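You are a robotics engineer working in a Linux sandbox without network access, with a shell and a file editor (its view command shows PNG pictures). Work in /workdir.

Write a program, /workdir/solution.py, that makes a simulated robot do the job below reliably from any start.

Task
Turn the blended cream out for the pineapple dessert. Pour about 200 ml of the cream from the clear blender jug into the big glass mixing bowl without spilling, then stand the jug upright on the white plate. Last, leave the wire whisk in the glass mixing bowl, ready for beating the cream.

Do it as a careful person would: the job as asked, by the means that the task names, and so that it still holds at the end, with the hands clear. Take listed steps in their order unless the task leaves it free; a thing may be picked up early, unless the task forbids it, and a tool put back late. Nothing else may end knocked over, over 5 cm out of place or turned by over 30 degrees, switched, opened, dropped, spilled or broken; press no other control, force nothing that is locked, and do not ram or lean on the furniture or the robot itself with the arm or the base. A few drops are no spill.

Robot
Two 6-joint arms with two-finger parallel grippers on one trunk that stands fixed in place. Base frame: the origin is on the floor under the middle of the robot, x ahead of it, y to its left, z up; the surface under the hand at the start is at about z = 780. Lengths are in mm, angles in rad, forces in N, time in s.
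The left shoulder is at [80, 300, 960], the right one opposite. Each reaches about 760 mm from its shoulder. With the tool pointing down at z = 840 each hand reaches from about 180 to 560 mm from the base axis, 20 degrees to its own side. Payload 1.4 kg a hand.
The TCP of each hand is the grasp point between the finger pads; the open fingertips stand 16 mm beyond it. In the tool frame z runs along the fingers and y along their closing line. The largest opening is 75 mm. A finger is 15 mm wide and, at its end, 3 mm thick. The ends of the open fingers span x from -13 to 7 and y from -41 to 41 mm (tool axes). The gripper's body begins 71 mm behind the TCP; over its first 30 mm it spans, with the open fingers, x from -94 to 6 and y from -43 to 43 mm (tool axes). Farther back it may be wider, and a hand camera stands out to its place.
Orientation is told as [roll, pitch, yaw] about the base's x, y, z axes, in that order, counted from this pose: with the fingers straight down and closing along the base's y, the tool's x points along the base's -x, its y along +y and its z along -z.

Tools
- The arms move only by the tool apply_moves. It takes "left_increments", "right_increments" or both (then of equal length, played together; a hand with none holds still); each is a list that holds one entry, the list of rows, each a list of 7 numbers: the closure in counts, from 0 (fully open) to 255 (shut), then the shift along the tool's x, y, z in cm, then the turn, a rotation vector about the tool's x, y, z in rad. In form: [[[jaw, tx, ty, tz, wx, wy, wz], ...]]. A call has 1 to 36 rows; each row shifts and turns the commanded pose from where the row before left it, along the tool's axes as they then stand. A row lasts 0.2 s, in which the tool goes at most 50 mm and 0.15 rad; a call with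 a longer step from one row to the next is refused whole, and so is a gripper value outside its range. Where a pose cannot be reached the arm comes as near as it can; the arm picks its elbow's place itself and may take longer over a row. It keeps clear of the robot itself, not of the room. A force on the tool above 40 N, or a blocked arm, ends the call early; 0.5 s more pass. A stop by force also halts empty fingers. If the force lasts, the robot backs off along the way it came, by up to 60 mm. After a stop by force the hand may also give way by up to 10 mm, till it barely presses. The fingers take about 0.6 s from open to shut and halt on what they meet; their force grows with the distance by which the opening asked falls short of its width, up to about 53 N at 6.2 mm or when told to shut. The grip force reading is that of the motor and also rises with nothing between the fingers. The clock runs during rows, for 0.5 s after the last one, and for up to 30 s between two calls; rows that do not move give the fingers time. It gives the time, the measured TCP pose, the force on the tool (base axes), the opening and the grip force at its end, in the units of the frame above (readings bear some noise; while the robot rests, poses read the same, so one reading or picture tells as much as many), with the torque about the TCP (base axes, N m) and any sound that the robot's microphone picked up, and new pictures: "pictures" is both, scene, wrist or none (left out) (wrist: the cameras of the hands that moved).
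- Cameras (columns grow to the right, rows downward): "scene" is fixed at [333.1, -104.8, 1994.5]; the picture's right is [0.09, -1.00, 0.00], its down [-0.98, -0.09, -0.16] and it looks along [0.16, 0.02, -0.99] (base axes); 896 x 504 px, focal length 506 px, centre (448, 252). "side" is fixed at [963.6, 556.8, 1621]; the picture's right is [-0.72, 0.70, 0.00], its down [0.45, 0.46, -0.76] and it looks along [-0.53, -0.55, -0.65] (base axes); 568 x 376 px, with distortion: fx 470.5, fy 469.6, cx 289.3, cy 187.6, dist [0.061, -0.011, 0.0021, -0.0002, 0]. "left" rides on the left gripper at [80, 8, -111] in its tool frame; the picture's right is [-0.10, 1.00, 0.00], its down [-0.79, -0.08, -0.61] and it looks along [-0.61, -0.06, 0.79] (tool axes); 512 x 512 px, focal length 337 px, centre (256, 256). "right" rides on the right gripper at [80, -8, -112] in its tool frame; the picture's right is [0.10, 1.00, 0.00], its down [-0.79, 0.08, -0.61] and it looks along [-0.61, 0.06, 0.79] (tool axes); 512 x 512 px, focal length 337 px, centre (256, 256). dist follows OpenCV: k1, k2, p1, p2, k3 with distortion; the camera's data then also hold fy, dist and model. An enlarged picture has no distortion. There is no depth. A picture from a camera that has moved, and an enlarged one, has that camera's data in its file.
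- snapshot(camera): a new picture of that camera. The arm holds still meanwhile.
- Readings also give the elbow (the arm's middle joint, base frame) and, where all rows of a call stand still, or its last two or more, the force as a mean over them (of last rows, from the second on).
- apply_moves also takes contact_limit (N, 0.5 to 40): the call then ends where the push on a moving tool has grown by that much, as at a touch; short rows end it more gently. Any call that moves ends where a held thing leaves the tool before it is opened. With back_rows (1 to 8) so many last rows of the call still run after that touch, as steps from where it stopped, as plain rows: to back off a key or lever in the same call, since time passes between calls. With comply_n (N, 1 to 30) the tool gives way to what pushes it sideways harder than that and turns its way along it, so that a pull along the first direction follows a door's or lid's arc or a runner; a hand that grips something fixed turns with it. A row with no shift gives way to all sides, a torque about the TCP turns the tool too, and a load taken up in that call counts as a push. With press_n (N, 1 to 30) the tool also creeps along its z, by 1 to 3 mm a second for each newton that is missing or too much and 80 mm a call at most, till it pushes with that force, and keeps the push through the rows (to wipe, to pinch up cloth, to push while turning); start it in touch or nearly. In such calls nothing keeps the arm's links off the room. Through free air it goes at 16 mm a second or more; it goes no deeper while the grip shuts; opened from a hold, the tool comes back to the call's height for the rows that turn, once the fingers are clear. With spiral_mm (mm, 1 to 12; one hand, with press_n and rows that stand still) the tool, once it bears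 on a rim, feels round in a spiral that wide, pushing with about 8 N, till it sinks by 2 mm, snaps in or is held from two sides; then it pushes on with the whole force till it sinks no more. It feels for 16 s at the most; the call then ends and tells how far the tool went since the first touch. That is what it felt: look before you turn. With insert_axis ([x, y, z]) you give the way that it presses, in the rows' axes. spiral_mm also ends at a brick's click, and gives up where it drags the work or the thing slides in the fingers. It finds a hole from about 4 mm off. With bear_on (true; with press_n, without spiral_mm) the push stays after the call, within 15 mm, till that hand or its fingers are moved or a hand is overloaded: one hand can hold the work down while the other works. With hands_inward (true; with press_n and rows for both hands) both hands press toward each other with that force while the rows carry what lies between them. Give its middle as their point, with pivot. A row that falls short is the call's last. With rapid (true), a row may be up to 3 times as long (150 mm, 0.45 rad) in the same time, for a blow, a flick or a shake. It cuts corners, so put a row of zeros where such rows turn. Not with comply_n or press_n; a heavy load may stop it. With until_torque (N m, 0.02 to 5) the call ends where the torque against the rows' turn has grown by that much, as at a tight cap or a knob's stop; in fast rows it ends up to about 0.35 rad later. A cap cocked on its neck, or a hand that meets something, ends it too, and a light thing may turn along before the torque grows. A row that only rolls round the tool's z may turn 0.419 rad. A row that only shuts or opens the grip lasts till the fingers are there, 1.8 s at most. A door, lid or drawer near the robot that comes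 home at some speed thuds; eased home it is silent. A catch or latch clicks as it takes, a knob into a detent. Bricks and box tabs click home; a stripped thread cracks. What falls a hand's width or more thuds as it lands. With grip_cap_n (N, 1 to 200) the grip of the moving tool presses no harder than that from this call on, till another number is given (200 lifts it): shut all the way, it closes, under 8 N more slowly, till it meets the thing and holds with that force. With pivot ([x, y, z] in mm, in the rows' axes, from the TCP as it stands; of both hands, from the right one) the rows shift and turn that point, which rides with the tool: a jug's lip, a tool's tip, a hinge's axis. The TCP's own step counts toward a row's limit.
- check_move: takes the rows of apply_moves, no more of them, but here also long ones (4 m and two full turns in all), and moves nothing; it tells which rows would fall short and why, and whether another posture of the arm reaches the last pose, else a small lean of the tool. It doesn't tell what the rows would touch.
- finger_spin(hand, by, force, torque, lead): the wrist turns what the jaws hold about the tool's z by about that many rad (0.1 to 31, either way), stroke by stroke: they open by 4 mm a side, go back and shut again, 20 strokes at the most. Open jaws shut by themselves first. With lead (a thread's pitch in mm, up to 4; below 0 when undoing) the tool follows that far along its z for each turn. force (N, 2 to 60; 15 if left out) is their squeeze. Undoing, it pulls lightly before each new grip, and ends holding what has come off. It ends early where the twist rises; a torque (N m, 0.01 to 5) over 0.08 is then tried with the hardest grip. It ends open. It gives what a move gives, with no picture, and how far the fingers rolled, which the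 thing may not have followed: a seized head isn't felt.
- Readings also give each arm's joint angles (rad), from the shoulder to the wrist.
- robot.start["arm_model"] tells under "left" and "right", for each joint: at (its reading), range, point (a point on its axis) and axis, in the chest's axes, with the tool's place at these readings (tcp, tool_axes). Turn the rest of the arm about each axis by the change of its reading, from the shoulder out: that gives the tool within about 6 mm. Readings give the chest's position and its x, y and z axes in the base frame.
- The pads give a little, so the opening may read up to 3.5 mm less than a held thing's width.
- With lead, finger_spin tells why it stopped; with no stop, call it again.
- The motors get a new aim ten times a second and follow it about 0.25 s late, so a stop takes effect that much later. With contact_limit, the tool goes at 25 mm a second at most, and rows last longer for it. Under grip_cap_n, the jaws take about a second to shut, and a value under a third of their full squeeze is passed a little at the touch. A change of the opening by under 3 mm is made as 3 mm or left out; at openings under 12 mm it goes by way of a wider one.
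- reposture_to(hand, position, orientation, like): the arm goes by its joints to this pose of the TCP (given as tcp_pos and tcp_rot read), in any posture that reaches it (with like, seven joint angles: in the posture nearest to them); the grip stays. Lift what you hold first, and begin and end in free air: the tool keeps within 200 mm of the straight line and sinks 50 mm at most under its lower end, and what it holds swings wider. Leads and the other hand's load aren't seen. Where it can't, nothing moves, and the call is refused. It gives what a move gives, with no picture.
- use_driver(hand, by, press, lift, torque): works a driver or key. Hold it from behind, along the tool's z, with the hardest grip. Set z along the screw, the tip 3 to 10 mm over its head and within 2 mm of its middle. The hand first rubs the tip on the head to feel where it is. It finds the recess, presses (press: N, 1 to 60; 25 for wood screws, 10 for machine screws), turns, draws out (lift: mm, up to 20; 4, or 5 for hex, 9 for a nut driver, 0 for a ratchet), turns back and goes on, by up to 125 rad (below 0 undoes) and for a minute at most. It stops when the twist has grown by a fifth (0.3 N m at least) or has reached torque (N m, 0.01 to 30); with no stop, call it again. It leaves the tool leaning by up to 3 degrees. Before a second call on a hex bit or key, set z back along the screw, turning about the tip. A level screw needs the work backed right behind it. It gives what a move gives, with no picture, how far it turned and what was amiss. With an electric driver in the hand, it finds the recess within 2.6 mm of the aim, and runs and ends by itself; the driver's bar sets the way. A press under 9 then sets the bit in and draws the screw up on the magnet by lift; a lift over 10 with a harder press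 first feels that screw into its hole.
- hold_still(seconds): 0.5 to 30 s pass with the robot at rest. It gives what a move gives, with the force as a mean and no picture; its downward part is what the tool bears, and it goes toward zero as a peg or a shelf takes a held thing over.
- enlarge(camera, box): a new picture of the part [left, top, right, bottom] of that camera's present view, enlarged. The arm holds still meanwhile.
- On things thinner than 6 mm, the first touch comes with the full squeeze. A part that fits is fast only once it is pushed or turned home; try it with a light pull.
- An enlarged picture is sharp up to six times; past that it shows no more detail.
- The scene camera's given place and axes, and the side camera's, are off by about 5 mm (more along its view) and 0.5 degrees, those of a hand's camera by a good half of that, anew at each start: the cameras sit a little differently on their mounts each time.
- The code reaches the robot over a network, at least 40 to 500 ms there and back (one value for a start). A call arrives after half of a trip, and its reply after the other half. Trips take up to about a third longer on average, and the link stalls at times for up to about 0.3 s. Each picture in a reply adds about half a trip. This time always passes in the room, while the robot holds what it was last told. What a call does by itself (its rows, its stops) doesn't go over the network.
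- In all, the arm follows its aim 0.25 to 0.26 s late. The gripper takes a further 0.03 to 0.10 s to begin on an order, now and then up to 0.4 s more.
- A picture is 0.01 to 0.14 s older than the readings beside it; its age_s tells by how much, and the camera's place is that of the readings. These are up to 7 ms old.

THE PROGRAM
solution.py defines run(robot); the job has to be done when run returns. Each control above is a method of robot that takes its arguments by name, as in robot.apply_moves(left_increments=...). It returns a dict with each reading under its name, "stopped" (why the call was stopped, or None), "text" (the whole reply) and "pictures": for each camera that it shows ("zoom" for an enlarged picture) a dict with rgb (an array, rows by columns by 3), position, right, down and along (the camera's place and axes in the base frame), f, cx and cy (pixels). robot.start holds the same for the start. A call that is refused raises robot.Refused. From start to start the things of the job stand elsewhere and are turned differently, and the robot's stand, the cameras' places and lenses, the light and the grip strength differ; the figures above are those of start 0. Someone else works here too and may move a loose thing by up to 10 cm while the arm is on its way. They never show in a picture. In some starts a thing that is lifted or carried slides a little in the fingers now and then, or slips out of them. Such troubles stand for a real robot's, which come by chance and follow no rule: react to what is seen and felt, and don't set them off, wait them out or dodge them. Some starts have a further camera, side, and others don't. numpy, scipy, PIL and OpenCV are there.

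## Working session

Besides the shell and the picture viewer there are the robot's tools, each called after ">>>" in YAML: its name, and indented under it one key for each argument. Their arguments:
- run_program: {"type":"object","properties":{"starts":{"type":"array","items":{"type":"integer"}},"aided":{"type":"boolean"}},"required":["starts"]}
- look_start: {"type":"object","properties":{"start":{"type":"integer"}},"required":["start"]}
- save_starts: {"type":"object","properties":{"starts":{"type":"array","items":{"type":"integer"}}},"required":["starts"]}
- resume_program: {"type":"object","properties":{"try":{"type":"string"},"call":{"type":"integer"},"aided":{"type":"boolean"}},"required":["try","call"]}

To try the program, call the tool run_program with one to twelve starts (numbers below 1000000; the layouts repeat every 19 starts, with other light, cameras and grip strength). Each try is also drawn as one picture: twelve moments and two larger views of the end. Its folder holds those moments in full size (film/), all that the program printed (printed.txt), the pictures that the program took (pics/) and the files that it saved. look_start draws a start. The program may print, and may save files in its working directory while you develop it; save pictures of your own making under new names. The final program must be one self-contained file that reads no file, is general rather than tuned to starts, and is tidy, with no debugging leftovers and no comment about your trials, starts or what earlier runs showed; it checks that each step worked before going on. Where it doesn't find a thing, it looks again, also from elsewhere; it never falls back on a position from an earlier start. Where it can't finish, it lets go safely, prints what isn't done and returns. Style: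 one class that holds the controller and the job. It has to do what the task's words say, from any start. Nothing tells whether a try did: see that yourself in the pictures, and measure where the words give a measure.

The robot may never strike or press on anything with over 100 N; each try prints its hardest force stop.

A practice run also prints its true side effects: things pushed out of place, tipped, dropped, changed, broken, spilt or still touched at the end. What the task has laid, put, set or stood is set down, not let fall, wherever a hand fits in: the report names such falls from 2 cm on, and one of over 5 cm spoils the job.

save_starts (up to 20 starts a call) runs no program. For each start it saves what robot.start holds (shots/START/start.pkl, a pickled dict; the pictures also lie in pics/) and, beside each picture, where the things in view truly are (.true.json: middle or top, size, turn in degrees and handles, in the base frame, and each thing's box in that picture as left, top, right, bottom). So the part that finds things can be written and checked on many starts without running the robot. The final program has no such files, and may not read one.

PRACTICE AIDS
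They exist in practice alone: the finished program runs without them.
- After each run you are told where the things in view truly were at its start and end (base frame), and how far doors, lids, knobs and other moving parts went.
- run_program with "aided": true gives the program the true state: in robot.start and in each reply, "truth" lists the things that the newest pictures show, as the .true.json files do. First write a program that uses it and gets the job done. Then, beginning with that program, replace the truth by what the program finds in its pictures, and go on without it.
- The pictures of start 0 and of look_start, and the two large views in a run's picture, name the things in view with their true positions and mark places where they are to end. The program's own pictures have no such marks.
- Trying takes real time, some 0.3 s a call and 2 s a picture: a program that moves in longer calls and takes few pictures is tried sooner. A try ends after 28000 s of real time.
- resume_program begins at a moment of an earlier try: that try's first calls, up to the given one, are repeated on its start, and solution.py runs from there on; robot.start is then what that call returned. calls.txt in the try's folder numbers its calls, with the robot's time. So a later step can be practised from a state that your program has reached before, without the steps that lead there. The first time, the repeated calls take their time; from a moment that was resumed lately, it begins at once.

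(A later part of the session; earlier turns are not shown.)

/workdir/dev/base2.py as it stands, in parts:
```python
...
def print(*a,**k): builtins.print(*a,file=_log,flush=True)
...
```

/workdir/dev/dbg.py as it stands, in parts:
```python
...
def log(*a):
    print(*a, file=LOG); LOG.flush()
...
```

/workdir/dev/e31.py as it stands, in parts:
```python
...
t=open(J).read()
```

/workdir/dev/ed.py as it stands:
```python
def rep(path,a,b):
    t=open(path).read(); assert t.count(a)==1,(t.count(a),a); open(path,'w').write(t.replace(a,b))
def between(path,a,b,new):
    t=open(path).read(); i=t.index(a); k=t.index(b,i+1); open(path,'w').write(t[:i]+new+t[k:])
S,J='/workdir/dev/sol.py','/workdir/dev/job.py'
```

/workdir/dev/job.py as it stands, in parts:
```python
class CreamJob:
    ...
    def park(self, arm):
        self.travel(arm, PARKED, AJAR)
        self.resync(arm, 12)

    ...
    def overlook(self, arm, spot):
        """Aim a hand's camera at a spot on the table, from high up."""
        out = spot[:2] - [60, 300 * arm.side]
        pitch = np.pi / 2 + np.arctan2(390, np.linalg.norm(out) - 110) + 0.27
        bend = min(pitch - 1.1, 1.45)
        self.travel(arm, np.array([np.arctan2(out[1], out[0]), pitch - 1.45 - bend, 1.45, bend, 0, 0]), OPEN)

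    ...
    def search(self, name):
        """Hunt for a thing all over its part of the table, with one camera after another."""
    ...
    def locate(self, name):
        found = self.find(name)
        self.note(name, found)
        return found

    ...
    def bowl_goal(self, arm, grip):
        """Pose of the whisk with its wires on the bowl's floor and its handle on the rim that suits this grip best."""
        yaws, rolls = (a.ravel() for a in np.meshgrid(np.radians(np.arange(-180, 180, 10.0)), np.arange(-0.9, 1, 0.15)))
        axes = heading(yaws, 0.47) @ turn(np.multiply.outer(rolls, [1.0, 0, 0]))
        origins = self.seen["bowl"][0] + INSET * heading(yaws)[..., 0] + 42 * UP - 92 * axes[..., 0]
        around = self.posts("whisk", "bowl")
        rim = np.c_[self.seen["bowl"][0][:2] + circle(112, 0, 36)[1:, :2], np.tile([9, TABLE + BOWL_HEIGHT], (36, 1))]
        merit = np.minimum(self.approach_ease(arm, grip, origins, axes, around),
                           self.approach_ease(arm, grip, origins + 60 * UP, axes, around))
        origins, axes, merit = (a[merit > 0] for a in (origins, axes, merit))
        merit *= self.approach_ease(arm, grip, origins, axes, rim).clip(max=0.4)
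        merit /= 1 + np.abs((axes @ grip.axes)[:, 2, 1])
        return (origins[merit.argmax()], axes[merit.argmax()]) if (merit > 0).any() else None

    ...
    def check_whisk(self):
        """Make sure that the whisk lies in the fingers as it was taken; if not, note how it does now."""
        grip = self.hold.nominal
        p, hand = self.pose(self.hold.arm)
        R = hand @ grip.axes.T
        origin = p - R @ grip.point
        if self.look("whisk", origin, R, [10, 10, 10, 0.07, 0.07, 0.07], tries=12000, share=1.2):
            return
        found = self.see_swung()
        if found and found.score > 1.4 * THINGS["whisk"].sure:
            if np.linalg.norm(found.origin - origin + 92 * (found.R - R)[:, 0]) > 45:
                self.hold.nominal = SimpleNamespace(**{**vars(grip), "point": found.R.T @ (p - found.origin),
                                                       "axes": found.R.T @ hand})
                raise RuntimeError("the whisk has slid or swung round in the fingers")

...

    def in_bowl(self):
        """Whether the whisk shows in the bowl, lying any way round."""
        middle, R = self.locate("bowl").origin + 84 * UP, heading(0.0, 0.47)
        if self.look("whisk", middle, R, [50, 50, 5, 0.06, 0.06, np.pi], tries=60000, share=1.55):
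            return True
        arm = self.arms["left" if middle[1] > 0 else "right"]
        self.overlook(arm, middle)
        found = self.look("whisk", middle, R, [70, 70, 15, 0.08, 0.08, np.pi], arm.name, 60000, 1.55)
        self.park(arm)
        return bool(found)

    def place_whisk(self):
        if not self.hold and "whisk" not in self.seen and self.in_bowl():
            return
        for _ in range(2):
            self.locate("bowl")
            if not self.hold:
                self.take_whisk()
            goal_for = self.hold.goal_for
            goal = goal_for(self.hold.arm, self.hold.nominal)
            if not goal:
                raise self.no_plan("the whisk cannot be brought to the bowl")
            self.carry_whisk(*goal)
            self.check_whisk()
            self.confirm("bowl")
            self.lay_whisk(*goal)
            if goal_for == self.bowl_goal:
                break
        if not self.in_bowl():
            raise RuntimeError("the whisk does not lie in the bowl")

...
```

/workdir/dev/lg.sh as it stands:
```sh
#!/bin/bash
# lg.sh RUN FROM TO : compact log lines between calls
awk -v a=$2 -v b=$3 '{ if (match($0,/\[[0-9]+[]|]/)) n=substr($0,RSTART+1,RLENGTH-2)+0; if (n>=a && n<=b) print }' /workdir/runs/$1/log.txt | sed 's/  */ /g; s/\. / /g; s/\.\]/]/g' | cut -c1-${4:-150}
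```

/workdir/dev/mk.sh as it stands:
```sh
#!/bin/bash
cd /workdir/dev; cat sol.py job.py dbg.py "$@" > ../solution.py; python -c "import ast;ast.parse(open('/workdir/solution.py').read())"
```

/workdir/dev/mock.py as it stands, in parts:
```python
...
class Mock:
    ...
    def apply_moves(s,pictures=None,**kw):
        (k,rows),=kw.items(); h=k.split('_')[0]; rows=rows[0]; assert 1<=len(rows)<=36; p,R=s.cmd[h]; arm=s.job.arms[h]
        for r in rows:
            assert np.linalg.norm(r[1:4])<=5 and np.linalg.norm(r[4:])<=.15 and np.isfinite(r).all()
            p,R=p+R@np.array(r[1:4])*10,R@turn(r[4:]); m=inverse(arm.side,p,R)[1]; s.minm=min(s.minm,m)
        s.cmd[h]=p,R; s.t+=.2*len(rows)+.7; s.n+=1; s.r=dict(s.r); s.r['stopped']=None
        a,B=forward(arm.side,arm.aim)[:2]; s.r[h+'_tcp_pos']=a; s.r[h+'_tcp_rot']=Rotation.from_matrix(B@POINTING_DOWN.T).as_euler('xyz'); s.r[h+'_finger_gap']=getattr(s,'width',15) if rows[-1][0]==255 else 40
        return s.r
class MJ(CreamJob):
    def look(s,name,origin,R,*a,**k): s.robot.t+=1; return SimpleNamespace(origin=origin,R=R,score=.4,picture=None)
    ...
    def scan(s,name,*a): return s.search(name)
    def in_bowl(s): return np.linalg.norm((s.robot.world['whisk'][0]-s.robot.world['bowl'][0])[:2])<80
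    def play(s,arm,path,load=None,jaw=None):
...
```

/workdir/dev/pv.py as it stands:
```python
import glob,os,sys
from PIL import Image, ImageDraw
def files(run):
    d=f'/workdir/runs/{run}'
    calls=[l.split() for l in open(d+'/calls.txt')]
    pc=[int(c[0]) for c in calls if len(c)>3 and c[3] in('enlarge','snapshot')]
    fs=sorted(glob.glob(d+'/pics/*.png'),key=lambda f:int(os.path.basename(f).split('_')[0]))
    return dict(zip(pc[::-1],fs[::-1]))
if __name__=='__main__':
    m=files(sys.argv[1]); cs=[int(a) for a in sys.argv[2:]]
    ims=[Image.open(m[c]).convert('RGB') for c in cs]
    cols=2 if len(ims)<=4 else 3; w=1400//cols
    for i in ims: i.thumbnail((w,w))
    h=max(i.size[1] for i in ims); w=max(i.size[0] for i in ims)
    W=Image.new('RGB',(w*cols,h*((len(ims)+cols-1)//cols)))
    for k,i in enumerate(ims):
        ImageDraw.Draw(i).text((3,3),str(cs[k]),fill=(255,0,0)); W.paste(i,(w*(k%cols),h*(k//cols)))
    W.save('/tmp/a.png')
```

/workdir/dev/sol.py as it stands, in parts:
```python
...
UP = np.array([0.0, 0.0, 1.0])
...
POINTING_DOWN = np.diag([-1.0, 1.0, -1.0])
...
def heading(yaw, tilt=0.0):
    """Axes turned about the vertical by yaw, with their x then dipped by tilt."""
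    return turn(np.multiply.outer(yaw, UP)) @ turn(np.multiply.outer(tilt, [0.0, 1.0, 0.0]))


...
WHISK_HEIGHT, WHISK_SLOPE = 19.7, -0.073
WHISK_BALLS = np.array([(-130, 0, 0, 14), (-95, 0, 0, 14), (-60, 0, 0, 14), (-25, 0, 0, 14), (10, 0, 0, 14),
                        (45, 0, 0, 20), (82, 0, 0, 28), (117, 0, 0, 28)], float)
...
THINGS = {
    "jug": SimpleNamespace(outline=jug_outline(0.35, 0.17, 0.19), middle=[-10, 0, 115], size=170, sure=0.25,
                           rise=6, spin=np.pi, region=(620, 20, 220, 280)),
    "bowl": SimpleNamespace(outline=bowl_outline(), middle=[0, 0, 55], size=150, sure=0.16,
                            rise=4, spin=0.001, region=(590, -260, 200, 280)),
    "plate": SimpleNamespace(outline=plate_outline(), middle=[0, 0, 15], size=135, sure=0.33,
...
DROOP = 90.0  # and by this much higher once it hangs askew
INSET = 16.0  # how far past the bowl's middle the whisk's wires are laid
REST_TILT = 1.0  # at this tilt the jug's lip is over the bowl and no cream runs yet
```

>>> run_program:
  starts: [4,13,1013,1019,2,8,11]

```text
start 4: the program ran to its end; ended at 371 s after 167 calls; force stops 0; side effects: none; picture: runs/069_start4/film.png
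truly, at the start (base frame, mm): blender jug middle [624.0, -20.0, 891.0], turned 76.0 degrees; glass mixing bowl middle [550.0, -405.0, 830.0], turned 15.0 degrees; side plate middle [482.0, 248.0, 790.0], turned -104.0 degrees; whisk middle [410.0, -80.0, 807.0], turned -90.0 degrees; filler cap middle [715.0, 450.0, 801.0], turned -70.0 degrees; blender lid middle [715.0, 450.0, 792.0], turned -70.0 degrees; drinking glass middle [758.0, -240.0, 826.0], turned -90.0 degrees; teaspoon middle [742.0, 174.0, 834.0], turned -75.0 degrees; small black cup middle [748.0, 145.0, 808.0], turned -90.0 degrees; blender speed dial middle [757.0, -41.0, 857.0], turned to 0.0 degrees (shut 0.0, open 135.0)
truly, at the end (base frame, mm): blender jug middle [471.0, 217.0, 897.0], turned 87.0 degrees; glass mixing bowl middle [550.0, -405.0, 830.0], turned 15.0 degrees; side plate middle [482.0, 248.0, 790.0], turned -104.0 degrees; whisk middle [544.0, -458.0, 866.0], turned 84.0 degrees
truly, parts that move: blender speed dial turns from 0 (shut) to 135 (open) degrees: 0 at the start, 0 to 0 on the way, 0 at the end; pulse button slides from 0 (shut) to 3 (open) mm: -0 at the start, -0 to -0 on the way, -0 at the end; jug safety pin slides from 0 (shut) to 5 (open) mm: -0 at the start, -0 to -0 on the way, -0 at the end
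The cream is poured (about 198 ml), the jug stands on the plate and the whisk lies in the bowl.
poured 213.0

start 13: the program ran to its end; ended at 347 s after 170 calls; force stops 0; side effects: none; picture: runs/069_start13/film.png
truly, at the start (base frame, mm): blender jug middle [654.0, 23.0, 891.0], turned 95.0 degrees; glass mixing bowl middle [585.0, -241.0, 830.0], turned -87.0 degrees; side plate middle [442.0, 204.0, 790.0], turned 179.0 degrees; whisk middle [401.0, -120.0, 807.0], turned -92.0 degrees; teaspoon middle [742.0, 224.0, 834.0], turned -75.0 degrees; small black cup middle [748.0, 195.0, 808.0], turned -90.0 degrees; drinking glass middle [758.0, -190.0, 826.0], turned -90.0 degrees; filler cap middle [715.0, 500.0, 801.0], turned -70.0 degrees; blender lid middle [715.0, 500.0, 792.0], turned -70.0 degrees
truly, at the end (base frame, mm): blender jug middle [423.0, 173.0, 897.0], turned 83.0 degrees; glass mixing bowl middle [585.0, -241.0, 830.0], turned -87.0 degrees; side plate middle [442.0, 204.0, 790.0], turned 179.0 degrees; whisk middle [609.0, -196.0, 871.0], turned -107.0 degrees
truly, parts that move: blender speed dial turns from 0 (shut) to 135 (open) degrees: 0 at the start, 0 to 0 on the way, 0 at the end; pulse button slides from 0 (shut) to 3 (open) mm: -0 at the start, -0 to -0 on the way, -0 at the end; jug safety pin slides from 0 (shut) to 5 (open) mm: -0 at the start, -0 to -0 on the way, -0 at the end
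The cream is poured (about 196 ml), the jug stands on the plate and the whisk lies in the bowl.
poured 206.0

start 1013: the program ran to its end; ended at 354 s after 170 calls; force stops 0; side effects: none; picture: runs/069_start1013/film.png
truly, at the start (base frame, mm): blender jug middle [590.0, -31.0, 891.0], turned -66.0 degrees; glass mixing bowl middle [530.0, -377.0, 830.0], turned 166.0 degrees; side plate middle [481.0, 249.0, 790.0], turned 165.0 degrees; whisk middle [410.0, -80.0, 807.0], turned -90.0 degrees; filler cap middle [715.0, 450.0, 801.0], turned -70.0 degrees; blender lid middle [715.0, 450.0, 792.0], turned -70.0 degrees; drinking glass middle [758.0, -240.0, 826.0], turned -90.0 degrees; teaspoon middle [742.0, 174.0, 834.0], turned -75.0 degrees; small black cup middle [748.0, 145.0, 808.0], turned -90.0 degrees; blender speed dial middle [757.0, -41.0, 857.0], turned to 0.0 degrees (shut 0.0, open 135.0); pulse button middle [763.0, -46.0, 818.0], slid to -0.0 (shut 0.0, open 3.0)
truly, at the end (base frame, mm): blender jug middle [462.0, 241.0, 897.0], turned 30.0 degrees; glass mixing bowl middle [530.0, -377.0, 830.0], turned 166.0 degrees; side plate middle [481.0, 249.0, 790.0], turned 165.0 degrees; whisk middle [564.0, -339.0, 870.0], turned -130.0 degrees
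truly, parts that move: blender speed dial turns from 0 (shut) to 135 (open) degrees: 0 at the start, 0 to 0 on the way, 0 at the end; pulse button slides from 0 (shut) to 3 (open) mm: -0 at the start, -0 to -0 on the way, -0 at the end; jug safety pin slides from 0 (shut) to 5 (open) mm: -0 at the start, -0 to -0 on the way, -0 at the end
The cream is poured (about 203 ml), the jug stands on the plate and the whisk lies in the bowl.
poured 223.0

start 1019: the program ran to its end; ended at 466 s after 203 calls; force stops 0; side effects: none; picture: runs/069_start1019/film.png
truly, at the start (base frame, mm): blender jug middle [644.0, 4.0, 891.0], turned -48.0 degrees; glass mixing bowl middle [632.0, -338.0, 830.0], turned -93.0 degrees; side plate middle [588.0, 282.0, 790.0], turned -88.0 degrees; whisk middle [460.0, -30.0, 807.0], turned -90.0 degrees; teaspoon middle [792.0, 224.0, 834.0], turned -75.0 degrees; small black cup middle [798.0, 195.0, 808.0], turned -90.0 degrees; filler cap middle [765.0, 500.0, 801.0], turned -70.0 degrees; blender lid middle [765.0, 500.0, 792.0], turned -70.0 degrees; drinking glass middle [808.0, -190.0, 826.0], turned -90.0 degrees
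truly, at the end (base frame, mm): blender jug middle [602.0, 296.0, 897.0], turned -126.0 degrees; glass mixing bowl middle [632.0, -338.0, 830.0], turned -93.0 degrees; side plate middle [588.0, 282.0, 790.0], turned -88.0 degrees; whisk middle [649.0, -387.0, 870.0], turned 97.0 degrees
truly, parts that move: blender speed dial turns from 0 (shut) to 135 (open) degrees: 0 at the start, 0 to 0 on the way, 0 at the end; pulse button slides from 0 (shut) to 3 (open) mm: -0 at the start, -0 to -0 on the way, -0 at the end
The cream is poured (about 200 ml), the jug stands on the plate and the whisk lies in the bowl.
poured 200.0

start 2: the program ran to its end; ended at 388 s after 194 calls; force stops 0; side effects: none; picture: runs/069_start2/film.png
truly, at the start (base frame, mm): blender jug middle [688.0, -39.0, 891.0], turned 9.0 degrees; glass mixing bowl middle [620.0, -270.0, 830.0], turned -90.0 degrees; side plate middle [570.0, 210.0, 790.0], turned -90.0 degrees; whisk middle [460.0, -80.0, 807.0], turned -90.0 degrees; filler cap middle [765.0, 450.0, 801.0], turned -70.0 degrees; blender lid middle [765.0, 450.0, 792.0], turned -70.0 degrees; drinking glass middle [808.0, -240.0, 826.0], turned -90.0 degrees; teaspoon middle [792.0, 174.0, 834.0], turned -75.0 degrees; small black cup middle [798.0, 145.0, 808.0], turned -90.0 degrees
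truly, at the end (base frame, mm): blender jug middle [570.0, 194.0, 897.0], turned 81.0 degrees; glass mixing bowl middle [620.0, -270.0, 830.0], turned -90.0 degrees; side plate middle [570.0, 210.0, 790.0], turned -90.0 degrees; whisk middle [719.0, -146.0, 844.0], turned -67.0 degrees
truly, parts that move: blender speed dial turns from 0 (shut) to 135 (open) degrees: 0 at the start, 0 to 0 on the way, 0 at the end; jug safety pin slides from 0 (shut) to 5 (open) mm: -0 at the start, -0 to -0 on the way, -0 at the end
The cream is poured (about 193 ml), the jug stands on the plate and the whisk lies in the bowl.
poured 182.0

start 8: the program ran to its end; ended at 278 s after 123 calls; force stops 0; side effects: none; picture: runs/069_start8/film.png
truly, at the start (base frame, mm): blender jug middle [671.0, 76.0, 891.0], turned -19.0 degrees; glass mixing bowl middle [620.0, -170.0, 830.0], turned -90.0 degrees; side plate middle [502.0, 357.0, 790.0], turned 161.0 degrees; whisk middle [447.0, 8.0, 807.0], turned 83.0 degrees; teaspoon middle [792.0, 274.0, 834.0], turned -75.0 degrees; small black cup middle [798.0, 245.0, 808.0], turned -90.0 degrees; drinking glass middle [808.0, -140.0, 826.0], turned -90.0 degrees
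truly, at the end (base frame, mm): blender jug middle [697.0, 110.0, 891.0], turned -26.0 degrees; glass mixing bowl middle [620.0, -170.0, 830.0], turned -90.0 degrees; side plate middle [502.0, 357.0, 790.0], turned 161.0 degrees; whisk middle [447.0, 8.0, 807.0], turned 83.0 degrees
truly, parts that move: blender speed dial turns from 0 (shut) to 135 (open) degrees: 0 at the start, 0 to 0 on the way, 0 at the end; pulse button slides from 0 (shut) to 3 (open) mm: -0 at the start, -0 to -0 on the way, -0 at the end; jug safety pin slides from 0 (shut) to 5 (open) mm: -0 at the start, -0 to -0 on the way, -0 at the end
Stopped because the jug does not show over the bowl. Not done: pouring the cream, standing the jug on the plate, leaving the whisk in the bowl, checking that the jug still stands on the plate.
poured 2.0

start 11: the program ran to its end; ended at 469 s after 197 calls; force stops 0; side effects: none; picture: runs/069_start11/film.png
truly, at the start (base frame, mm): blender jug middle [680.0, 70.0, 891.0], turned 175.0 degrees; glass mixing bowl middle [620.0, -170.0, 830.0], turned -90.0 degrees; side plate middle [494.0, 347.0, 790.0], turned -74.0 degrees; whisk middle [460.0, 20.0, 807.0], turned -90.0 degrees; teaspoon middle [792.0, 274.0, 834.0], turned -75.0 degrees; small black cup middle [798.0, 245.0, 808.0], turned -90.0 degrees; drinking glass middle [808.0, -140.0, 826.0], turned -90.0 degrees
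truly, at the end (base frame, mm): blender jug middle [503.0, 367.0, 897.0], turned -103.0 degrees; glass mixing bowl middle [620.0, -170.0, 830.0], turned -90.0 degrees; side plate middle [494.0, 347.0, 790.0], turned -74.0 degrees; whisk middle [645.0, -127.0, 872.0], turned -109.0 degrees
truly, parts that move: blender speed dial turns from 0 (shut) to 135 (open) degrees: 0 at the start, 0 to 0 on the way, 0 at the end; pulse button slides from 0 (shut) to 3 (open) mm: -0 at the start, -0 to -0 on the way, -0 at the end; jug safety pin slides from 0 (shut) to 5 (open) mm: -0 at the start, -0 to -0 on the way, -0 at the end
The cream is poured (about 198 ml), the jug stands on the plate and the whisk lies in the bowl.
poured 190.0
```

```bash
cd /workdir/dev; n=$(grep -n "place_whisk" ../runs/069_start2/log.txt | head -1 | cut -d: -f1); tail -n +$n ../runs/069_start2/log.txt | grep -v " at \[" | sed 's/  */ /g; s/\. / /g' | cut -c1-150 | head -60; echo; grep -h -A4 "check_whisk" ../runs/069_*/log.txt | grep "fit whisk\|see_swung ->\|RAISED" | sed 's/  */ /g; s/\. / /g' | cut -c1-130
```

```text
[136|280s] place_whisk
 [137] fit bowl scene (635 -246 783 y-2.0 t-0.5 s0.7) 0.256 d [4 9 3.] [ 0.7 -0.5 -0.6]
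 [137|280s] take_whisk
 [138] fit whisk scene (465 -68 800 y-88.6 t-3.7 s-0.0) 0.387 d [ 3 -2 -0.] [0 0.5 1.1]
 [138|280s] plan_whisk
 plan_whisk -> (right, WHISK_GRIPS7, bowl_goal)
 [138|280s] reach_for right WHISK_GRIPS7
 [141] fit near whisk right (440 -133 798 y-87.6 t-5.2 s-0.2) 0.279 d [ 64 -26 -7.] [-0.1 -1 1.1]
 reach_for -> False
 !! RAISED the whisk has been moved
[143|297s] place_whisk
 [144] fit bowl scene (635 -246 782 y-1.7 t-0.5 s0.9) 0.256 d [ 0 -0 2.] [ 0.9 -0.5 0.3]
 [144|297s] take_whisk
 [145] fit whisk scene (449 -119 801 y-89.7 t-3.6 s-0.2) 0.320 d [ 51 -17 -3.] [-0.2 0.6 -1.1]
 [145|297s] plan_whisk
 plan_whisk -> (right, WHISK_GRIPS5, bowl_goal)
 [145|297s] reach_for right WHISK_GRIPS5
 [148] fit near whisk right (437 -133 798 y-88.0 t-5.1 s0.2) 0.445 d [ 13 -11 -3.] [ 0.4 -0.9 1.7]
 [150] fit near whisk right (440 -132 798 y-87.8 t-4.3 s0.3) 0.458 d [-1 2 -2.] [ 0.3 -0.2 0.2]
 reach_for -> True
 [153|313s] carry_whisk [635.39, -179.93, 863.67] <3x3>
 [156|322s] check_whisk
 [157] fit whisk scene (631 -185 1049 y-111.2 t35.6 s31.7) 0.350 d [0 4 5.] [ 0.8 2.6 -2 ]
 [158] fit bowl scene (635 -247 782 y-1.4 t-0.3 s0.5) 0.257 d [-0 -2 2.] [ 0.5 -0.3 0.3]
 [158|322s] lay_whisk [635.39, -179.93, 863.67] <3x3>
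 [160|332s] let_go right WHISK_GRIPS5
 [169|349s] in_bowl
 [170] fit bowl scene (634 -247 782 y1.1 t-0.2 s0.8) 0.234 d [-1 -1 2.] [ 0.8 -0.2 2.8]
 [171] fit whisk scene (723 -208 868 y-136.4 t32.3 s-0.3) 0.219 d [78 39 42.] [ 67.3 2.9 -118.7]
 [174] fit whisk right (658 -182 866 y-1.2 t23.9 s-3.0) 0.285 d [21 64 10.] [-2.2 -3 -2.3]
 in_bowl -> False
 !! RAISED the whisk does not lie in the bowl
[175|358s] place_whisk
 [175|358s] in_bowl
 [176] fit bowl scene (633 -250 781 y2.3 t-0.6 s0.7) 0.235 d [-2 -3 1.] [ 0.7 -0.6 1.2]
 [177] fit whisk scene (742 -352 865 y117.1 t29.3 s1.7) 0.233 d [ 97 -103 49.] [-54.3 3.2 103.8]
 [180] fit whisk right (695 -226 866 y5.7 t30.6 s1.8) 0.367 d [55 24 29.] [-1.2 3.7 5.9]
 in_bowl -> True
CHECKPOINT place_whisk call 181
[181|365s] place_jug
 [182] fit jug scene (582 224 788 y80.1 t-0.1 s0.4) 0.403 d [ 1 -0 8.] [ 0.4 -0.1 -0.2]
 [183] fit plate scene (582 222 780 y3.0 t0.0 s0.3) 0.568 d [-0 -0 0.] [0.3 0 0.1]
CHECKPOINT place_jug call 183
[183|365s] measure_standing
 [183|365s] view_jug
 [184] fit jug scene (582 223 788 y80.2 t0.1 s0.4) 0.401 d [-1 -0 8.] [0.4 0.1 0.1]
 [186] fit jug left (602 197 821 y81.9 t3.4 s-4.9) 0.354 d [-22 -24 41.] [-5 3.3 1.6]
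 [186] fit jug left (602 197 821 y81.7 t3.5 s-4.9) 0.363 d [-0 -0 -0.] [-0 0.1 -0.2]
 [188] fit jug left (603 198 821 y83.2 t3.0 s-5.1) 0.474 d [ 1 -0 0.] [-0.2 -0.6 1.5]
 [191] fit jug right (557 215 765 y83.2 t1.0 s1.0) 0.341 d [-12 23 -15.] [1 1 3.]
 [191] fit jug right (557 215 765 y83.2 t1.0 s1.0) 0.345 d [-0 0 0.] [-0 -0 0.]
 [193] fit jug right (557 216 766 y82.8 t0.7 s1.0) 0.493 d [0 0 0.] [ 0.1 -0.2 -0.4]
 [194] fit jug scene (582 223 788 y80.1 t0.0 s0.5) 0.410 d [ 1 -0 0.] [ 0.1 -0 -0.1]
 [194] fit jug left (603 198 821 y83.2 t3.0 s-5.1) 0.479 d [0 0 0.] [-0.1 -0 0 ]
 [194] fit jug right (557 216 766 y82.8 t0.7 s1.1) 0.493 d [-0 -0 -0.] [ 0 0 -0.]
 view_jug -> ((582 223 788 y80.1 t0.0 s0.5) 0.410, (603 198 821 y83.2 t3.0 s-5.1) 0.479, (557 216 766 y82.8 t0.7 s1.1) 0.493)
 [194|388s] measure_cream ((582 223 788 y80.1 t0.0 s0.5) 0.410) [0.0, 0.0, 1.0]
 measure_cream -> (67.00, 0.29)
 [194|388s] measure_cream ((603 198 821 y83.2 t3.0 s-5.1) 0.479) [0.0, 0.0, 1.0]
 measure_cream -> (57.00, 0.25)

 [141] fit whisk scene (570 -320 1049 y-130.9 t30.2 s3.1) 0.302 d [-1 -3 10.] [3.3 3.9 0.8]
 [176] fit whisk scene (647 -387 993 y113.9 t37.2 s-25.0) 0.539 d [ 23 2 -29.] [-1.7 8.7 -1.1]
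 [168] fit whisk scene (641 -117 1033 y-109.7 t26.1 s9.2) 0.254 d [ 4 1 -9.] [-5.6 0.7 4.6]
 [170] fit whisk scene (637 -131 1029 y-80.0 t37.0 s-41.7) 0.250 d [4 4 5.] [-3.2 2.1 -2.2]
 see_swung -> (637 -131 1029 y-80.0 t37.0 s-41.7) 0.250
 [139] fit whisk scene (573 -175 1031 y-123.0 t29.0 s25.5) 0.143 d [ 9 -28 6.] [ 0.3 -0 0.6]
 [141] fit whisk scene (703 -112 1019 y-155.0 t107.3 s16.9) 0.305 d [ 0 -1 0.] [-1.1 -0.3 -0.1]
 see_swung -> (703 -112 1019 y-155.0 t107.3 s16.9) 0.305
 [157] fit whisk scene (631 -185 1049 y-111.2 t35.6 s31.7) 0.350 d [0 4 5.] [ 0.8 2.6 -2 ]
 [138] fit whisk scene (547 -468 1033 y105.0 t33.2 s-22.7) 0.426 d [10 0 -1.] [-4.8 3.8 1 ]
```

View /workdir/runs/069_start2/film.png

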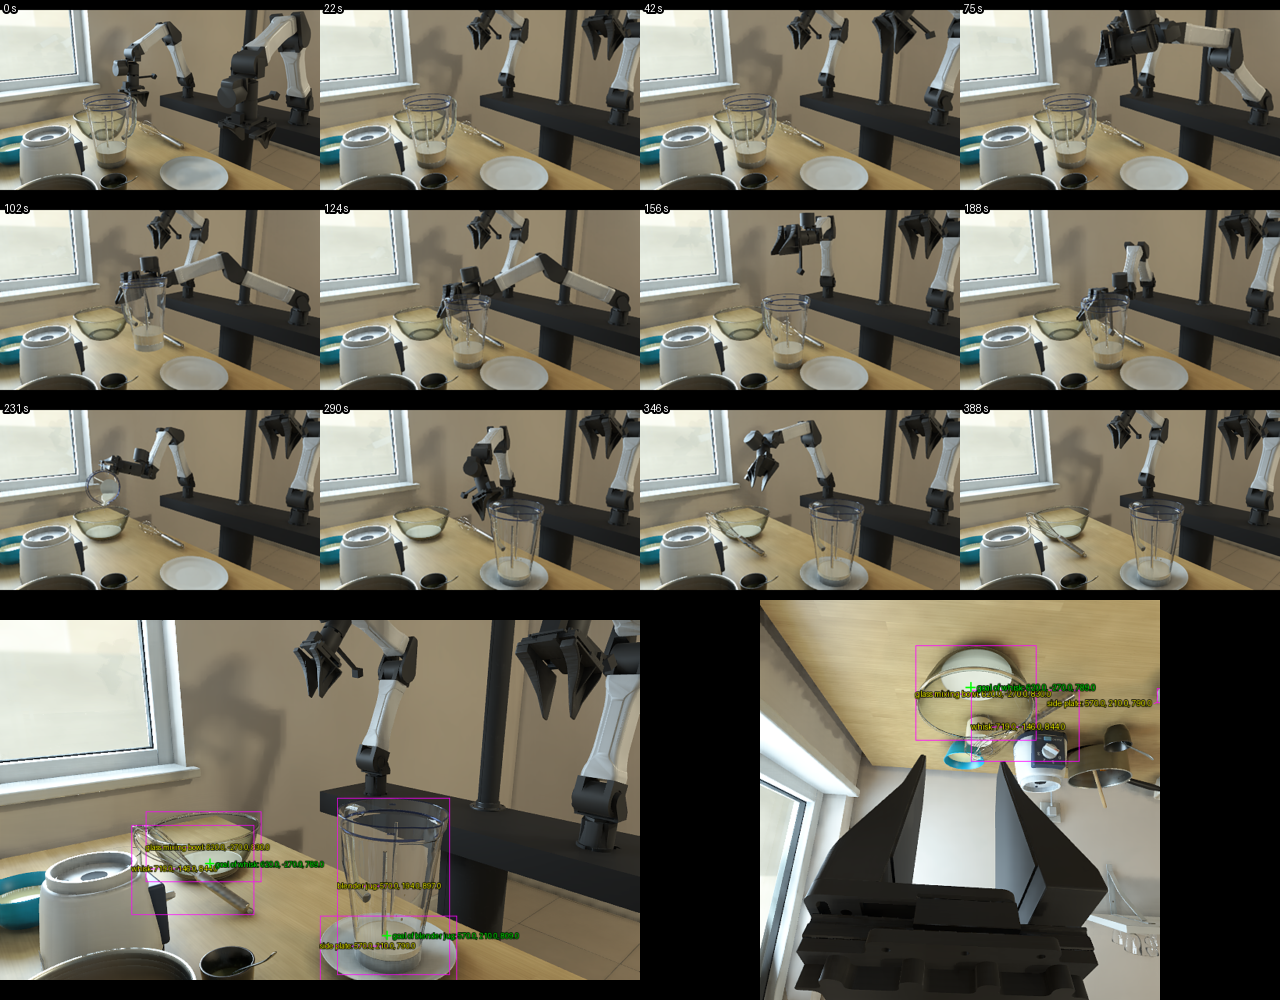

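```bash
cd /workdir/dev; python - <<'E'
import glob,re,numpy as np
out=[]
for d in sorted(glob.glob('/workdir/runs/0[4-6]*')):
    try: L=open(d+'/log.txt').read().split('\n')
    except: continue
    for k,l in enumerate(L):
        if 'in_bowl -> True' in l:
            w=re.search(r'fit whisk (\w+) \(([-\d]+) ([-\d]+) ([-\d]+) y([-\d.]+) t([-\d.]+) s\S+\) ([\d.]+)',L[k-1])
            b=[re.search(r'fit bowl (\w+) \(([-\d]+) ([-\d]+) ',x) for x in L[max(k-9,0):k]]; b=[x for x in b if x]
            if not(w and b): continue
            b=np.array(b[-1].groups()[1:],float); o=np.array(w.groups()[1:3],float); y,t=np.radians(np.array(w.groups()[4:6],float))
            u=np.array([np.cos(y),np.sin(y)]); wi=o+92*np.cos(t)*u-b
            out.append((w.group(1)[:2],round(wi@u),round(np.linalg.norm(wi)),round(np.degrees(t)),float(w.group(7))))
print(len(out)); print(' '.join('%s:%d/%d/t%d/%.2f'%o for o in out))
E
grep -h -B1 -A1 "in_bowl -> False" ../runs/0[3-6]*/log.txt | grep -c "does not lie"; grep -l "does not lie" ../runs/0[3-6]*/log.txt
```

```text
32
si:20/27/t31/0.58 si:23/26/t32/0.62 si:24/24/t30/0.45 si:30/32/t30/0.58 si:24/24/t30/0.44 si:29/30/t30/0.54 si:27/27/t31/0.49 sc:31/33/t28/0.65 si:30/30/t29/0.42 si:26/29/t29/0.54 si:35/35/t21/0.60 si:25/25/t30/0.48 si:24/24/t31/0.68 si:28/31/t26/0.65 si:33/33/t29/0.67 si:20/21/t30/0.65 si:27/28/t30/0.49 si:16/16/t26/0.65 si:26/27/t26/0.56 sc:28/28/t28/0.52 si:31/32/t29/0.54 si:20/21/t33/0.56 si:25/25/t31/0.58 si:30/30/t26/0.58 si:24/28/t31/0.56 si:30/30/t28/0.52 sc:31/32/t26/0.66 sc:28/28/t23/0.58 sc:39/39/t22/0.36 sc:35/38/t23/0.53 ri:143/144/t31/0.37 sc:27/27/t29/0.56
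3
../runs/039_start46/log.txt
../runs/065_start3010/log.txt
../runs/069_start2/log.txt
```

```bash
cd /workdir/dev; python - <<'E'
from ed import *
rep(S,'''WHISK_BALLS = np.array''','''WIRES = np.array([92.0, 0.0, 0.0])  # where the whisk is widest
WHISK_BALLS = np.array''')
rep(S,'INSET = 16.0','INSET = 23.0')
rep(J,'+ 42 * UP - 92 * axes[..., 0]','+ 42 * UP - axes @ WIRES')
rep(J,'''        if found and found.score > 1.4 * THINGS["whisk"].sure:
            if np.linalg.norm(found.origin - origin + 92 * (found.R - R)[:, 0]) > 45:
''','''        if found and found.score > 1.6 * THINGS["whisk"].sure:
            if np.linalg.norm(found.origin - origin + (found.R - R) @ WIRES) > 45:
''')
between(J,'    def in_bowl(','    def place_whisk(','''    def in_bowl(self):
        """Whether the whisk shows with its wires in the bowl, lying any way round."""
        middle, R = self.locate("bowl").origin + 84 * UP, heading(0.0, 0.47)

        def shows(spread, camera=None):
            found = self.look("whisk", middle, R, spread, camera, 60000, 1.55)
            return bool(found) and np.linalg.norm((found.origin + found.R @ WIRES - middle)[:2]) < 75

        if shows([50, 50, 5, 0.06, 0.06, np.pi]):
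            return True
        arm = self.arms["left" if middle[1] > 0 else "right"]
        self.overlook(arm, middle)
        inside = shows([70, 70, 15, 0.08, 0.08, np.pi], arm.name)
        self.park(arm)
        return inside

''')
E
(python mock.py 0 1 2 3 4 5 6 7 8 9 > /tmp/m1 2>&1 &  python mock.py 10 11 12 13 14 15 16 17 18 > /tmp/m2 2>&1; wait); cat /tmp/m1 /tmp/m2 | sed 's/^\([0-9]*\) .*down[^ ]* /\1 /; s/ t[0-9]* n.*//' | cut -c1-150; grep -c '!limit' /tmp/m1 /tmp/m2; grep -v " at \[" ../runs/069_start8/log.txt | sed 's/  */ /g; s/\. / /g' | cut -c1-130 | sed -n '/carry/,$p' | head -40
```

```text
0 hov180/70 whiskr5y108 V73
1 hov180/82 whiskr2y82 V73
2 hov180/72 whiskr7y118 V73
3 hov180/55 whiskr5y112 V73
4 hov180/68 whiskr5y98 V73
5 hov180/65 whiskr5y118 V73
6 hov180/76 whiskr5y114 V73
7 hov180/55 whiskr2y-87 V73
8 hov180/82 whiskr2y97 V73
9 hov180/49 whiskl9y-105 hov180/66 whiskr15y122 V73
10 hov180/81 whiskr5y-118 V73
11 hov180/80 whiskr15y-114 V73
12 hov180/78 whiskr7y-118 V73
13 hov180/68 whiskr5y-118 V73
14 hov180/77 whiskr18y82 V73
15 hov180/66 whiskr5y108 V73
16 hov180/78 whiskr7y-108 V73
17 hov180/70 whiskr2y-102 V73
18 hov180/79 whiskr5y-118 V73
/tmp/m1:0
/tmp/m2:0
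 [58|118s] carry [403 -49 899 y-25.0 t57.3]
 !! call 59 stopped: stopped in row 9 (right hand): the arm was blocked; the commanded pose is now the measured one
 ~~ call 59 right hand out of reach, approached as far as the arm can: row 8 (row 8: the arm is stretched; short by 15.0 mm and 0.
 !! RAISED the arm with the jug was stopped
[59|122s] pour_cream
 [59|122s] fetch_jug pouring_goal
 fetch_jug -> [403 -49 899 y-25.0 t57.3]
 [59|122s] carry [403 -49 899 y-25.0 t57.3]
 ~~ call 60 right hand out of reach, approached as far as the arm can: row 3 (row 3: the arm is stretched; short by 12.0 mm and 0.
 [61] fit jug scene (396 -42 870 y-23.3 t55.6 s-2.4) 0.057 d [ 19 4 -23.] [-2.8 -1.7 -1.1]
 [61|124s] see_swung
 [63] fit jug scene (387 6 911 y-21.4 t62.9 s-6.0) 0.087 d [-0 -5 0.] [-0.2 0.4 1.4]
 !! RAISED the jug does not show over the bowl
[64|134s] pour_cream
 [64|134s] fetch_jug pouring_goal
 fetch_jug -> [403 -49 899 y-25.0 t57.3]
 [64|134s] carry [403 -49 899 y-25.0 t57.3]
 [66] fit jug scene (386 -28 889 y-28.2 t59.4 s3.1) 0.058 d [ -5 12 -25.] [4.4 2.1 0.9]
 [66|137s] see_swung
 [68] fit jug scene (427 75 912 y-20.3 t55.4 s16.7) 0.099 d [-1 1 0.] [ 0.2 -0.1 -0.4]
 !! RAISED the jug does not show over the bowl
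[69|147s] pour_cream
 [69|147s] fetch_jug pouring_goal
 fetch_jug -> [403 -49 899 y-25.0 t57.3]
 [69|147s] carry [403 -49 899 y-25.0 t57.3]
 [71] fit jug scene (385 -29 891 y-29.1 t60.1 s0.4) 0.061 d [ -7 11 -25.] [ 3.8 2.7 -1.8]
 [71|150s] see_swung
 [73] fit jug scene (459 -158 951 y-7.5 t38.6 s-54.1) 0.079 d [-2 2 4.] [ 0.4 0.5 -0.4]
 !! RAISED the jug does not show over the bowl
[74|160s] pour_cream
 [74|160s] fetch_jug pouring_goal
 fetch_jug -> [403 -49 899 y-25.0 t57.3]
 [74|160s] carry [403 -49 899 y-25.0 t57.3]
 [76] fit jug scene (382 -35 889 y-29.2 t60.1 s1.1) 0.063 d [ -4 4 -27.] [ 4.1 2.8 -1.3]
 [76|163s] see_swung
 [78] fit jug scene (512 -136 960 y15.0 t45.6 s-45.7) 0.089 d [ 2 -2 -3.] [-0.2 -0.6 0.2]
 !! RAISED the jug does not show over the bowl
[79|174s] pour_cream
 [79|174s] fetch_jug pouring_goal
 fetch_jug -> [403 -49 899 y-25.0 t57.3]
```

```bash
cd /workdir/dev; python pv.py 069_start8 61 62; ./lg.sh 069_start8 44 60 200 | tail -22
```

```text
 [49] right at [594 155 952] err [-4 7 8] [ 1 -1.7 1.4] lag 21 gap 29.9 F [-7.8, -2.8, 2.1]
 [50] right at [599 160 953] err [-3 6 13] [ 1.4 -2.2 1.2] lag 24 gap 29.9 F [-8.7, -4.7, 1.2]
 [51] right at [598 162 951] err [-4 7 11] [ 0.9 -2.2 1.2] lag 23 gap 15.9 F [-7.4, -3.8, 1.4]
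 [52] right at [598 162 951] err [-4 7 10] [ 1 -2 0.9] lag 23 gap 29.7 F [-6.1, -2.5, 1.8]
 [53] right at [603 168 951] err [-3 6 14] [ 1.4 -2.4 1 ] lag 25 gap 29.7 F [-8.6, -4.3, 2.3]
 [54] right at [602 169 950] err [-4 7 12] [ 1.2 -2.4 1.5] lag 24 gap 15.6 F [-8.3, -4.9, 1.6]
 [55] right at [601 170 950] err [-4 8 12] [ 1.2 -2.3 1.5] lag 25 gap 29.4 F [-3.2, -0.2, 2.6]
 [56] right at [605 168 952] err [ 5 -2 2] [ 0.5 -0.5 -1.7] lag 6 gap 29.4 F [-3.3, -1.6, 1.5]
 [57] right at [605 165 949] err [ 6 -5 -1] [-0.3 0.5 -2.1] lag 8 gap 15.4 F [-4.2, -3.0, 2.4]
 [58] fit jug scene (700 50 776 y-13.4 t1.0 s0.7) 0.301 d [ 9 -16 -4] [0.7 1 5.3]
 fetch_jug -> [403 -49 899 y-25.0 t57.3]
 [58|118s] carry [403 -49 899 y-25.0 t57.3]
 !! call 59 stopped: stopped in row 9 (right hand): the arm was blocked; the commanded pose is now the measured one
 ~~ call 59 right hand out of reach, approached as far as the arm can: row 8 (row 8: the arm is stretched; short by 15.0 mm and 0.0 rad)
 [59] right at [605 159 971] err [2 1 0] [-0 0 0] lag 112 gap 15.4 F [-9.0, -4.9, -1.8]
 !! RAISED the arm with the jug was stopped
[59|122s] pour_cream
 [59|122s] fetch_jug pouring_goal
 fetch_jug -> [403 -49 899 y-25.0 t57.3]
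 [59|122s] carry [403 -49 899 y-25.0 t57.3]
 ~~ call 60 right hand out of reach, approached as far as the arm can: row 3 (row 3: the arm is stretched; short by 12.0 mm and 0.017 rad)
 [60] right at [608 152 960] err [ 137 137 -139] [-22.1 -46 11.7] lag 280 gap 15.4 F [-2.9, -0.9, -5.9]
```

View /tmp/a.png

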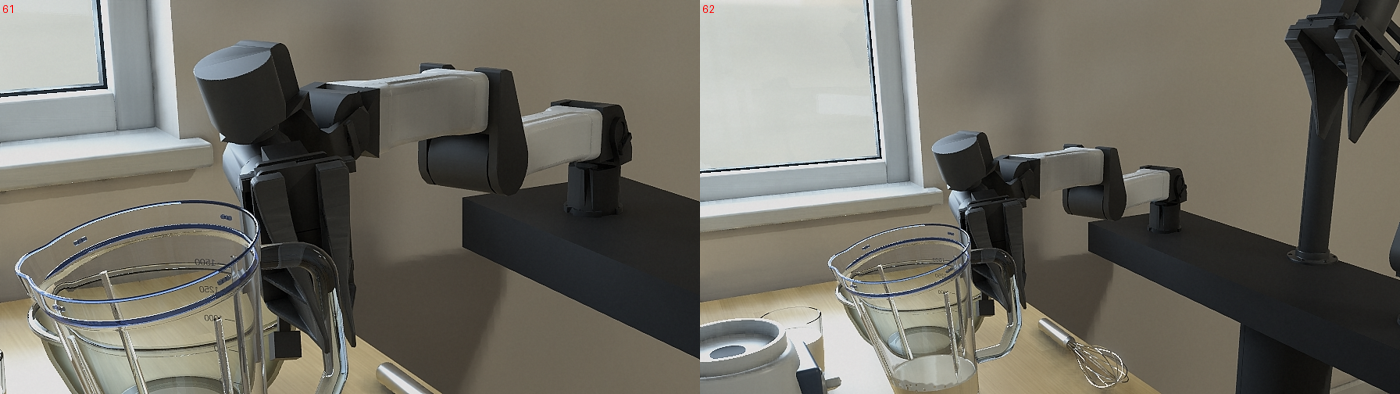

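```bash
cd /workdir/dev; sed -n '57,70p' ../runs/069_start8/calls.txt | cut -c1-400; grep -n "call 6[0-9]\|call 59" ../runs/069_start8/log.txt | cut -c1-300; ./lg.sh 069_start8 38 48 200; ./lg.sh 069_start8 60 72 200 | grep " at "; grep -h "lag [0-9][0-9][0-9]" ../runs/0[4-6]*/log.txt | grep -v "err \[-\?0" | wc -l;  grep -l "lag [0-9][0-9][0-9]" ../runs/0[4-6]*/log.txt
```

```text
57 118.5 s apply_moves
58 118.5 s enlarge
59 122.5 s apply_moves
60 123.8 s apply_moves
61 123.8 s enlarge
62 125.1 s enlarge
63 131.7 s enlarge
64 134.0 s apply_moves
65 136.9 s apply_moves
66 136.9 s enlarge
67 138.3 s enlarge
68 145.1 s enlarge
69 147.2 s apply_moves
70 150.1 s apply_moves
87:  !! call 59 stopped: stopped in row 9 (right hand): the arm was blocked; the commanded pose is now the measured one
88:  ~~ call 59 right hand out of reach, approached as far as the arm can: row 8 (row 8: the arm is stretched; short by 15.0 mm and 0.0 rad)
95:  ~~ call 60 right hand out of reach, approached as far as the arm can: row 3 (row 3: the arm is stretched; short by 12.0 mm and 0.017 rad)
 [39] fit near jug right (710 87 812 y-23.5 t-4.5 s2.8) 0.346 d [ 7 23 32] [ 2.6 -4.7 -4.9]
 [39] fit near jug right (710 87 812 y-25.0 t-4.7 s2.7) 0.356 d [ 0 -0 0] [-0.2 -0.2 -1.5]
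 [41] fit near jug right (704 88 815 y-24.8 t-4.2 s2.8) 0.248 d [-5 -1 4] [0.1 0.5 0.2]
 [42] right at [578 105 974] err [-0 -1 1] [-0.2 -0.5 -0.2] lag 5 gap 40.0 F [-4.5, -3.5, 0.7]
 [43] right at [585 128 960] err [-2 4 10] [ 0.4 -1.1 0.7] lag 13 gap 39.8 F [-4.9, -1.9, 2.9]
 [44] right at [592 146 958] err [-3 5 12] [ 1.5 -2 1.1] lag 23 gap 39.8 F [-13.9, -7.8, 1.5]
 reach_for -> True
 [45] right at [591 148 957] err [-4 7 10] [ 0.8 -2.2 1.8] lag 23 gap 16.8 F [-6.7, -3.8, 1.1]
 [46] right at [592 147 956] err [-3 7 10] [ 1 -1.8 0.8] lag 22 gap 29.7 F [-6.6, -2.9, 2.2]
 [47] right at [596 152 956] err [-2 4 12] [ 1.1 -2 0.7] lag 23 gap 29.7 F [-7.5, -5.9, 1.8]
 [48] right at [594 154 954] err [-4 6 11] [ 1 -2.2 1.4] lag 23 gap 15.9 F [-7.6, -4.6, 1.4]
 [60] right at [608 152 960] err [ 137 137 -139] [-22.1 -46 11.7] lag 280 gap 15.4 F [-2.9, -0.9, -5.9]
 [64] right at [608 152 967] err [ 138 137 -132] [-21.7 -46.6 11.5] lag 275 gap 15.4 F [1.5, 1.8, -4.9]
 [65] right at [607 151 998] err [ 136 136 -101] [-20.8 -48.3 10.1] lag 253 gap 15.4 F [-13.8, -7.5, -2.7]
 [69] right at [606 150 969] err [ 135 134 -130] [-22.3 -44.8 11.3] lag 271 gap 15.4 F [-9.8, -5.6, -4.6]
 [70] right at [607 152 997] err [ 136 136 -102] [-20.8 -47.9 10.2] lag 254 gap 15.4 F [-8.8, -5.7, -0.9]
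19
../runs/044_start58/log.txt
../runs/061_start58/log.txt
../runs/064_start3013/log.txt
../runs/069_start2/log.txt
../runs/069_start8/log.txt
```

```bash
cd /workdir/dev; for r in 044_start58 061_start58 064_start3013 069_start2; do echo $r; grep -B3 "lag [0-9][0-9][0-9]" ../runs/$r/log.txt | sed 's/  */ /g; s/\. / /g' | cut -c1-190 | head -8; done; grep -h "out of reach" ../runs/0[4-6]*/log.txt | sed 's/.*can: //' | cut -c1-110 | head -40
cat > f9.py <<'E'
def run(robot):
    r=robot.start; print(r['text'][:900])
    up=POINTING_DOWN.T@Rotation.from_euler('xyz',r['right_tcp_rot']).as_matrix().T@np.array([.5,.4,1.5])
    rows=[[255,*up,0,0,0]]*8+[[255,*-up,0,0,0]]*8
    r=robot.apply_moves(right_increments=[[list(map(float,x)) for x in rows]],pictures='none')
    print('----',r['stopped'],list(r.keys())); print(r['text'][:1200])
    r=robot.apply_moves(right_increments=[[[255,0,0,0,0,0,0]]*3],pictures='none')
    print('----',r['stopped'],r['right_tcp_pos'],r['time'])
E
./mk.sh f9.py
```

```text
044_start58
 [115|245s] put_back
 [115|245s] set_down [639 -47 810 y-5.8 t0.0]
 [115|245s] carry [639 -47 780 y-5.8 t0.0]
 [117] right at [633 11 932.] err [59 37 -4.] [-11.9 14.6 -0.5] lag 129 gap 14.8 F [-0.5, 4.0, 24.1]
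061_start58
 [51|100s] set_down [600 -125 810 y-30.0 t-0.0]
 [51|100s] carry [600 -125 810 y-30.0 t-0.0]
 !! call 52 stopped: stopped in row 9 (right hand): the held thing left the tool; the commanded pose is now the measured one
 [52] right at [ 651 21 1104.] err [0 0 0.] [-0 0 0.] lag 109 gap 0.0 F [1.6, 0.6, 1.4]
064_start3013
 [51|114s] set_down [575 75 810 y-120.0 t-0.0]
 [51|114s] carry [575 75 810 y-120.0 t-0.0]
 !! call 52 stopped: stopped in row 9 (left hand): the held thing left the tool; the commanded pose is now the measured one
 [52] left at [ 623 30 1112.] err [-0 0 0.] [ 0 0 -0.] lag 125 gap 0.0 F [-0.5, 0.7, -0.7]
069_start2
 [53] fit jug scene (620 57 788 y99.8 t-1.4 s1.5) 0.372 d [ 7 3 -22.] [ 1.5 -1.4 -0.2]
 [54] left at [643 -64 983.] err [ 3 -2 -28.] [ 1.1 2.6 -1.5] lag 94 gap 15.0 F [2.4, -1.4, -7.5]
 [55] fit jug scene (630 47 808 y99.7 t0.4 s-0.4) 0.391 d [-3 -4 -2.] [-0.4 0.4 -0 ]
 [56] left at [640 -62 973.] err [ 4 -3 -40.] [ 2 3.4 -1.3] lag 105 gap 15.0 F [11.3, -9.9, -7.9]
row 1 (row 1: the arm can't take that pose from this posture; short by 0.0 mm and 0.052 rad)
row 1 (row 1: the arm can't take that pose from this posture; short by 0.0 mm and 0.052 rad)
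row 5 (row 5: the arm can't take that pose from this posture; short by 5.0 mm and 0.0 rad)
row 1 (row 1: the arm can't take that pose from this posture; short by 0.0 mm and 0.052 rad)
row 1 (row 1: the arm can't take that pose from this posture; short by 0.0 mm and 0.052 rad)
row 1 (row 1: the arm can't take that pose from this posture; short by 0.0 mm and 0.052 rad)
row 8 (row 8: the arm is stretched; short by 15.0 mm and 0.0 rad)
row 3 (row 3: the arm is stretched; short by 12.0 mm and 0.017 rad)
row 7 (row 7: the arm is stretched; short by 10.0 mm and 0.035 rad)
```

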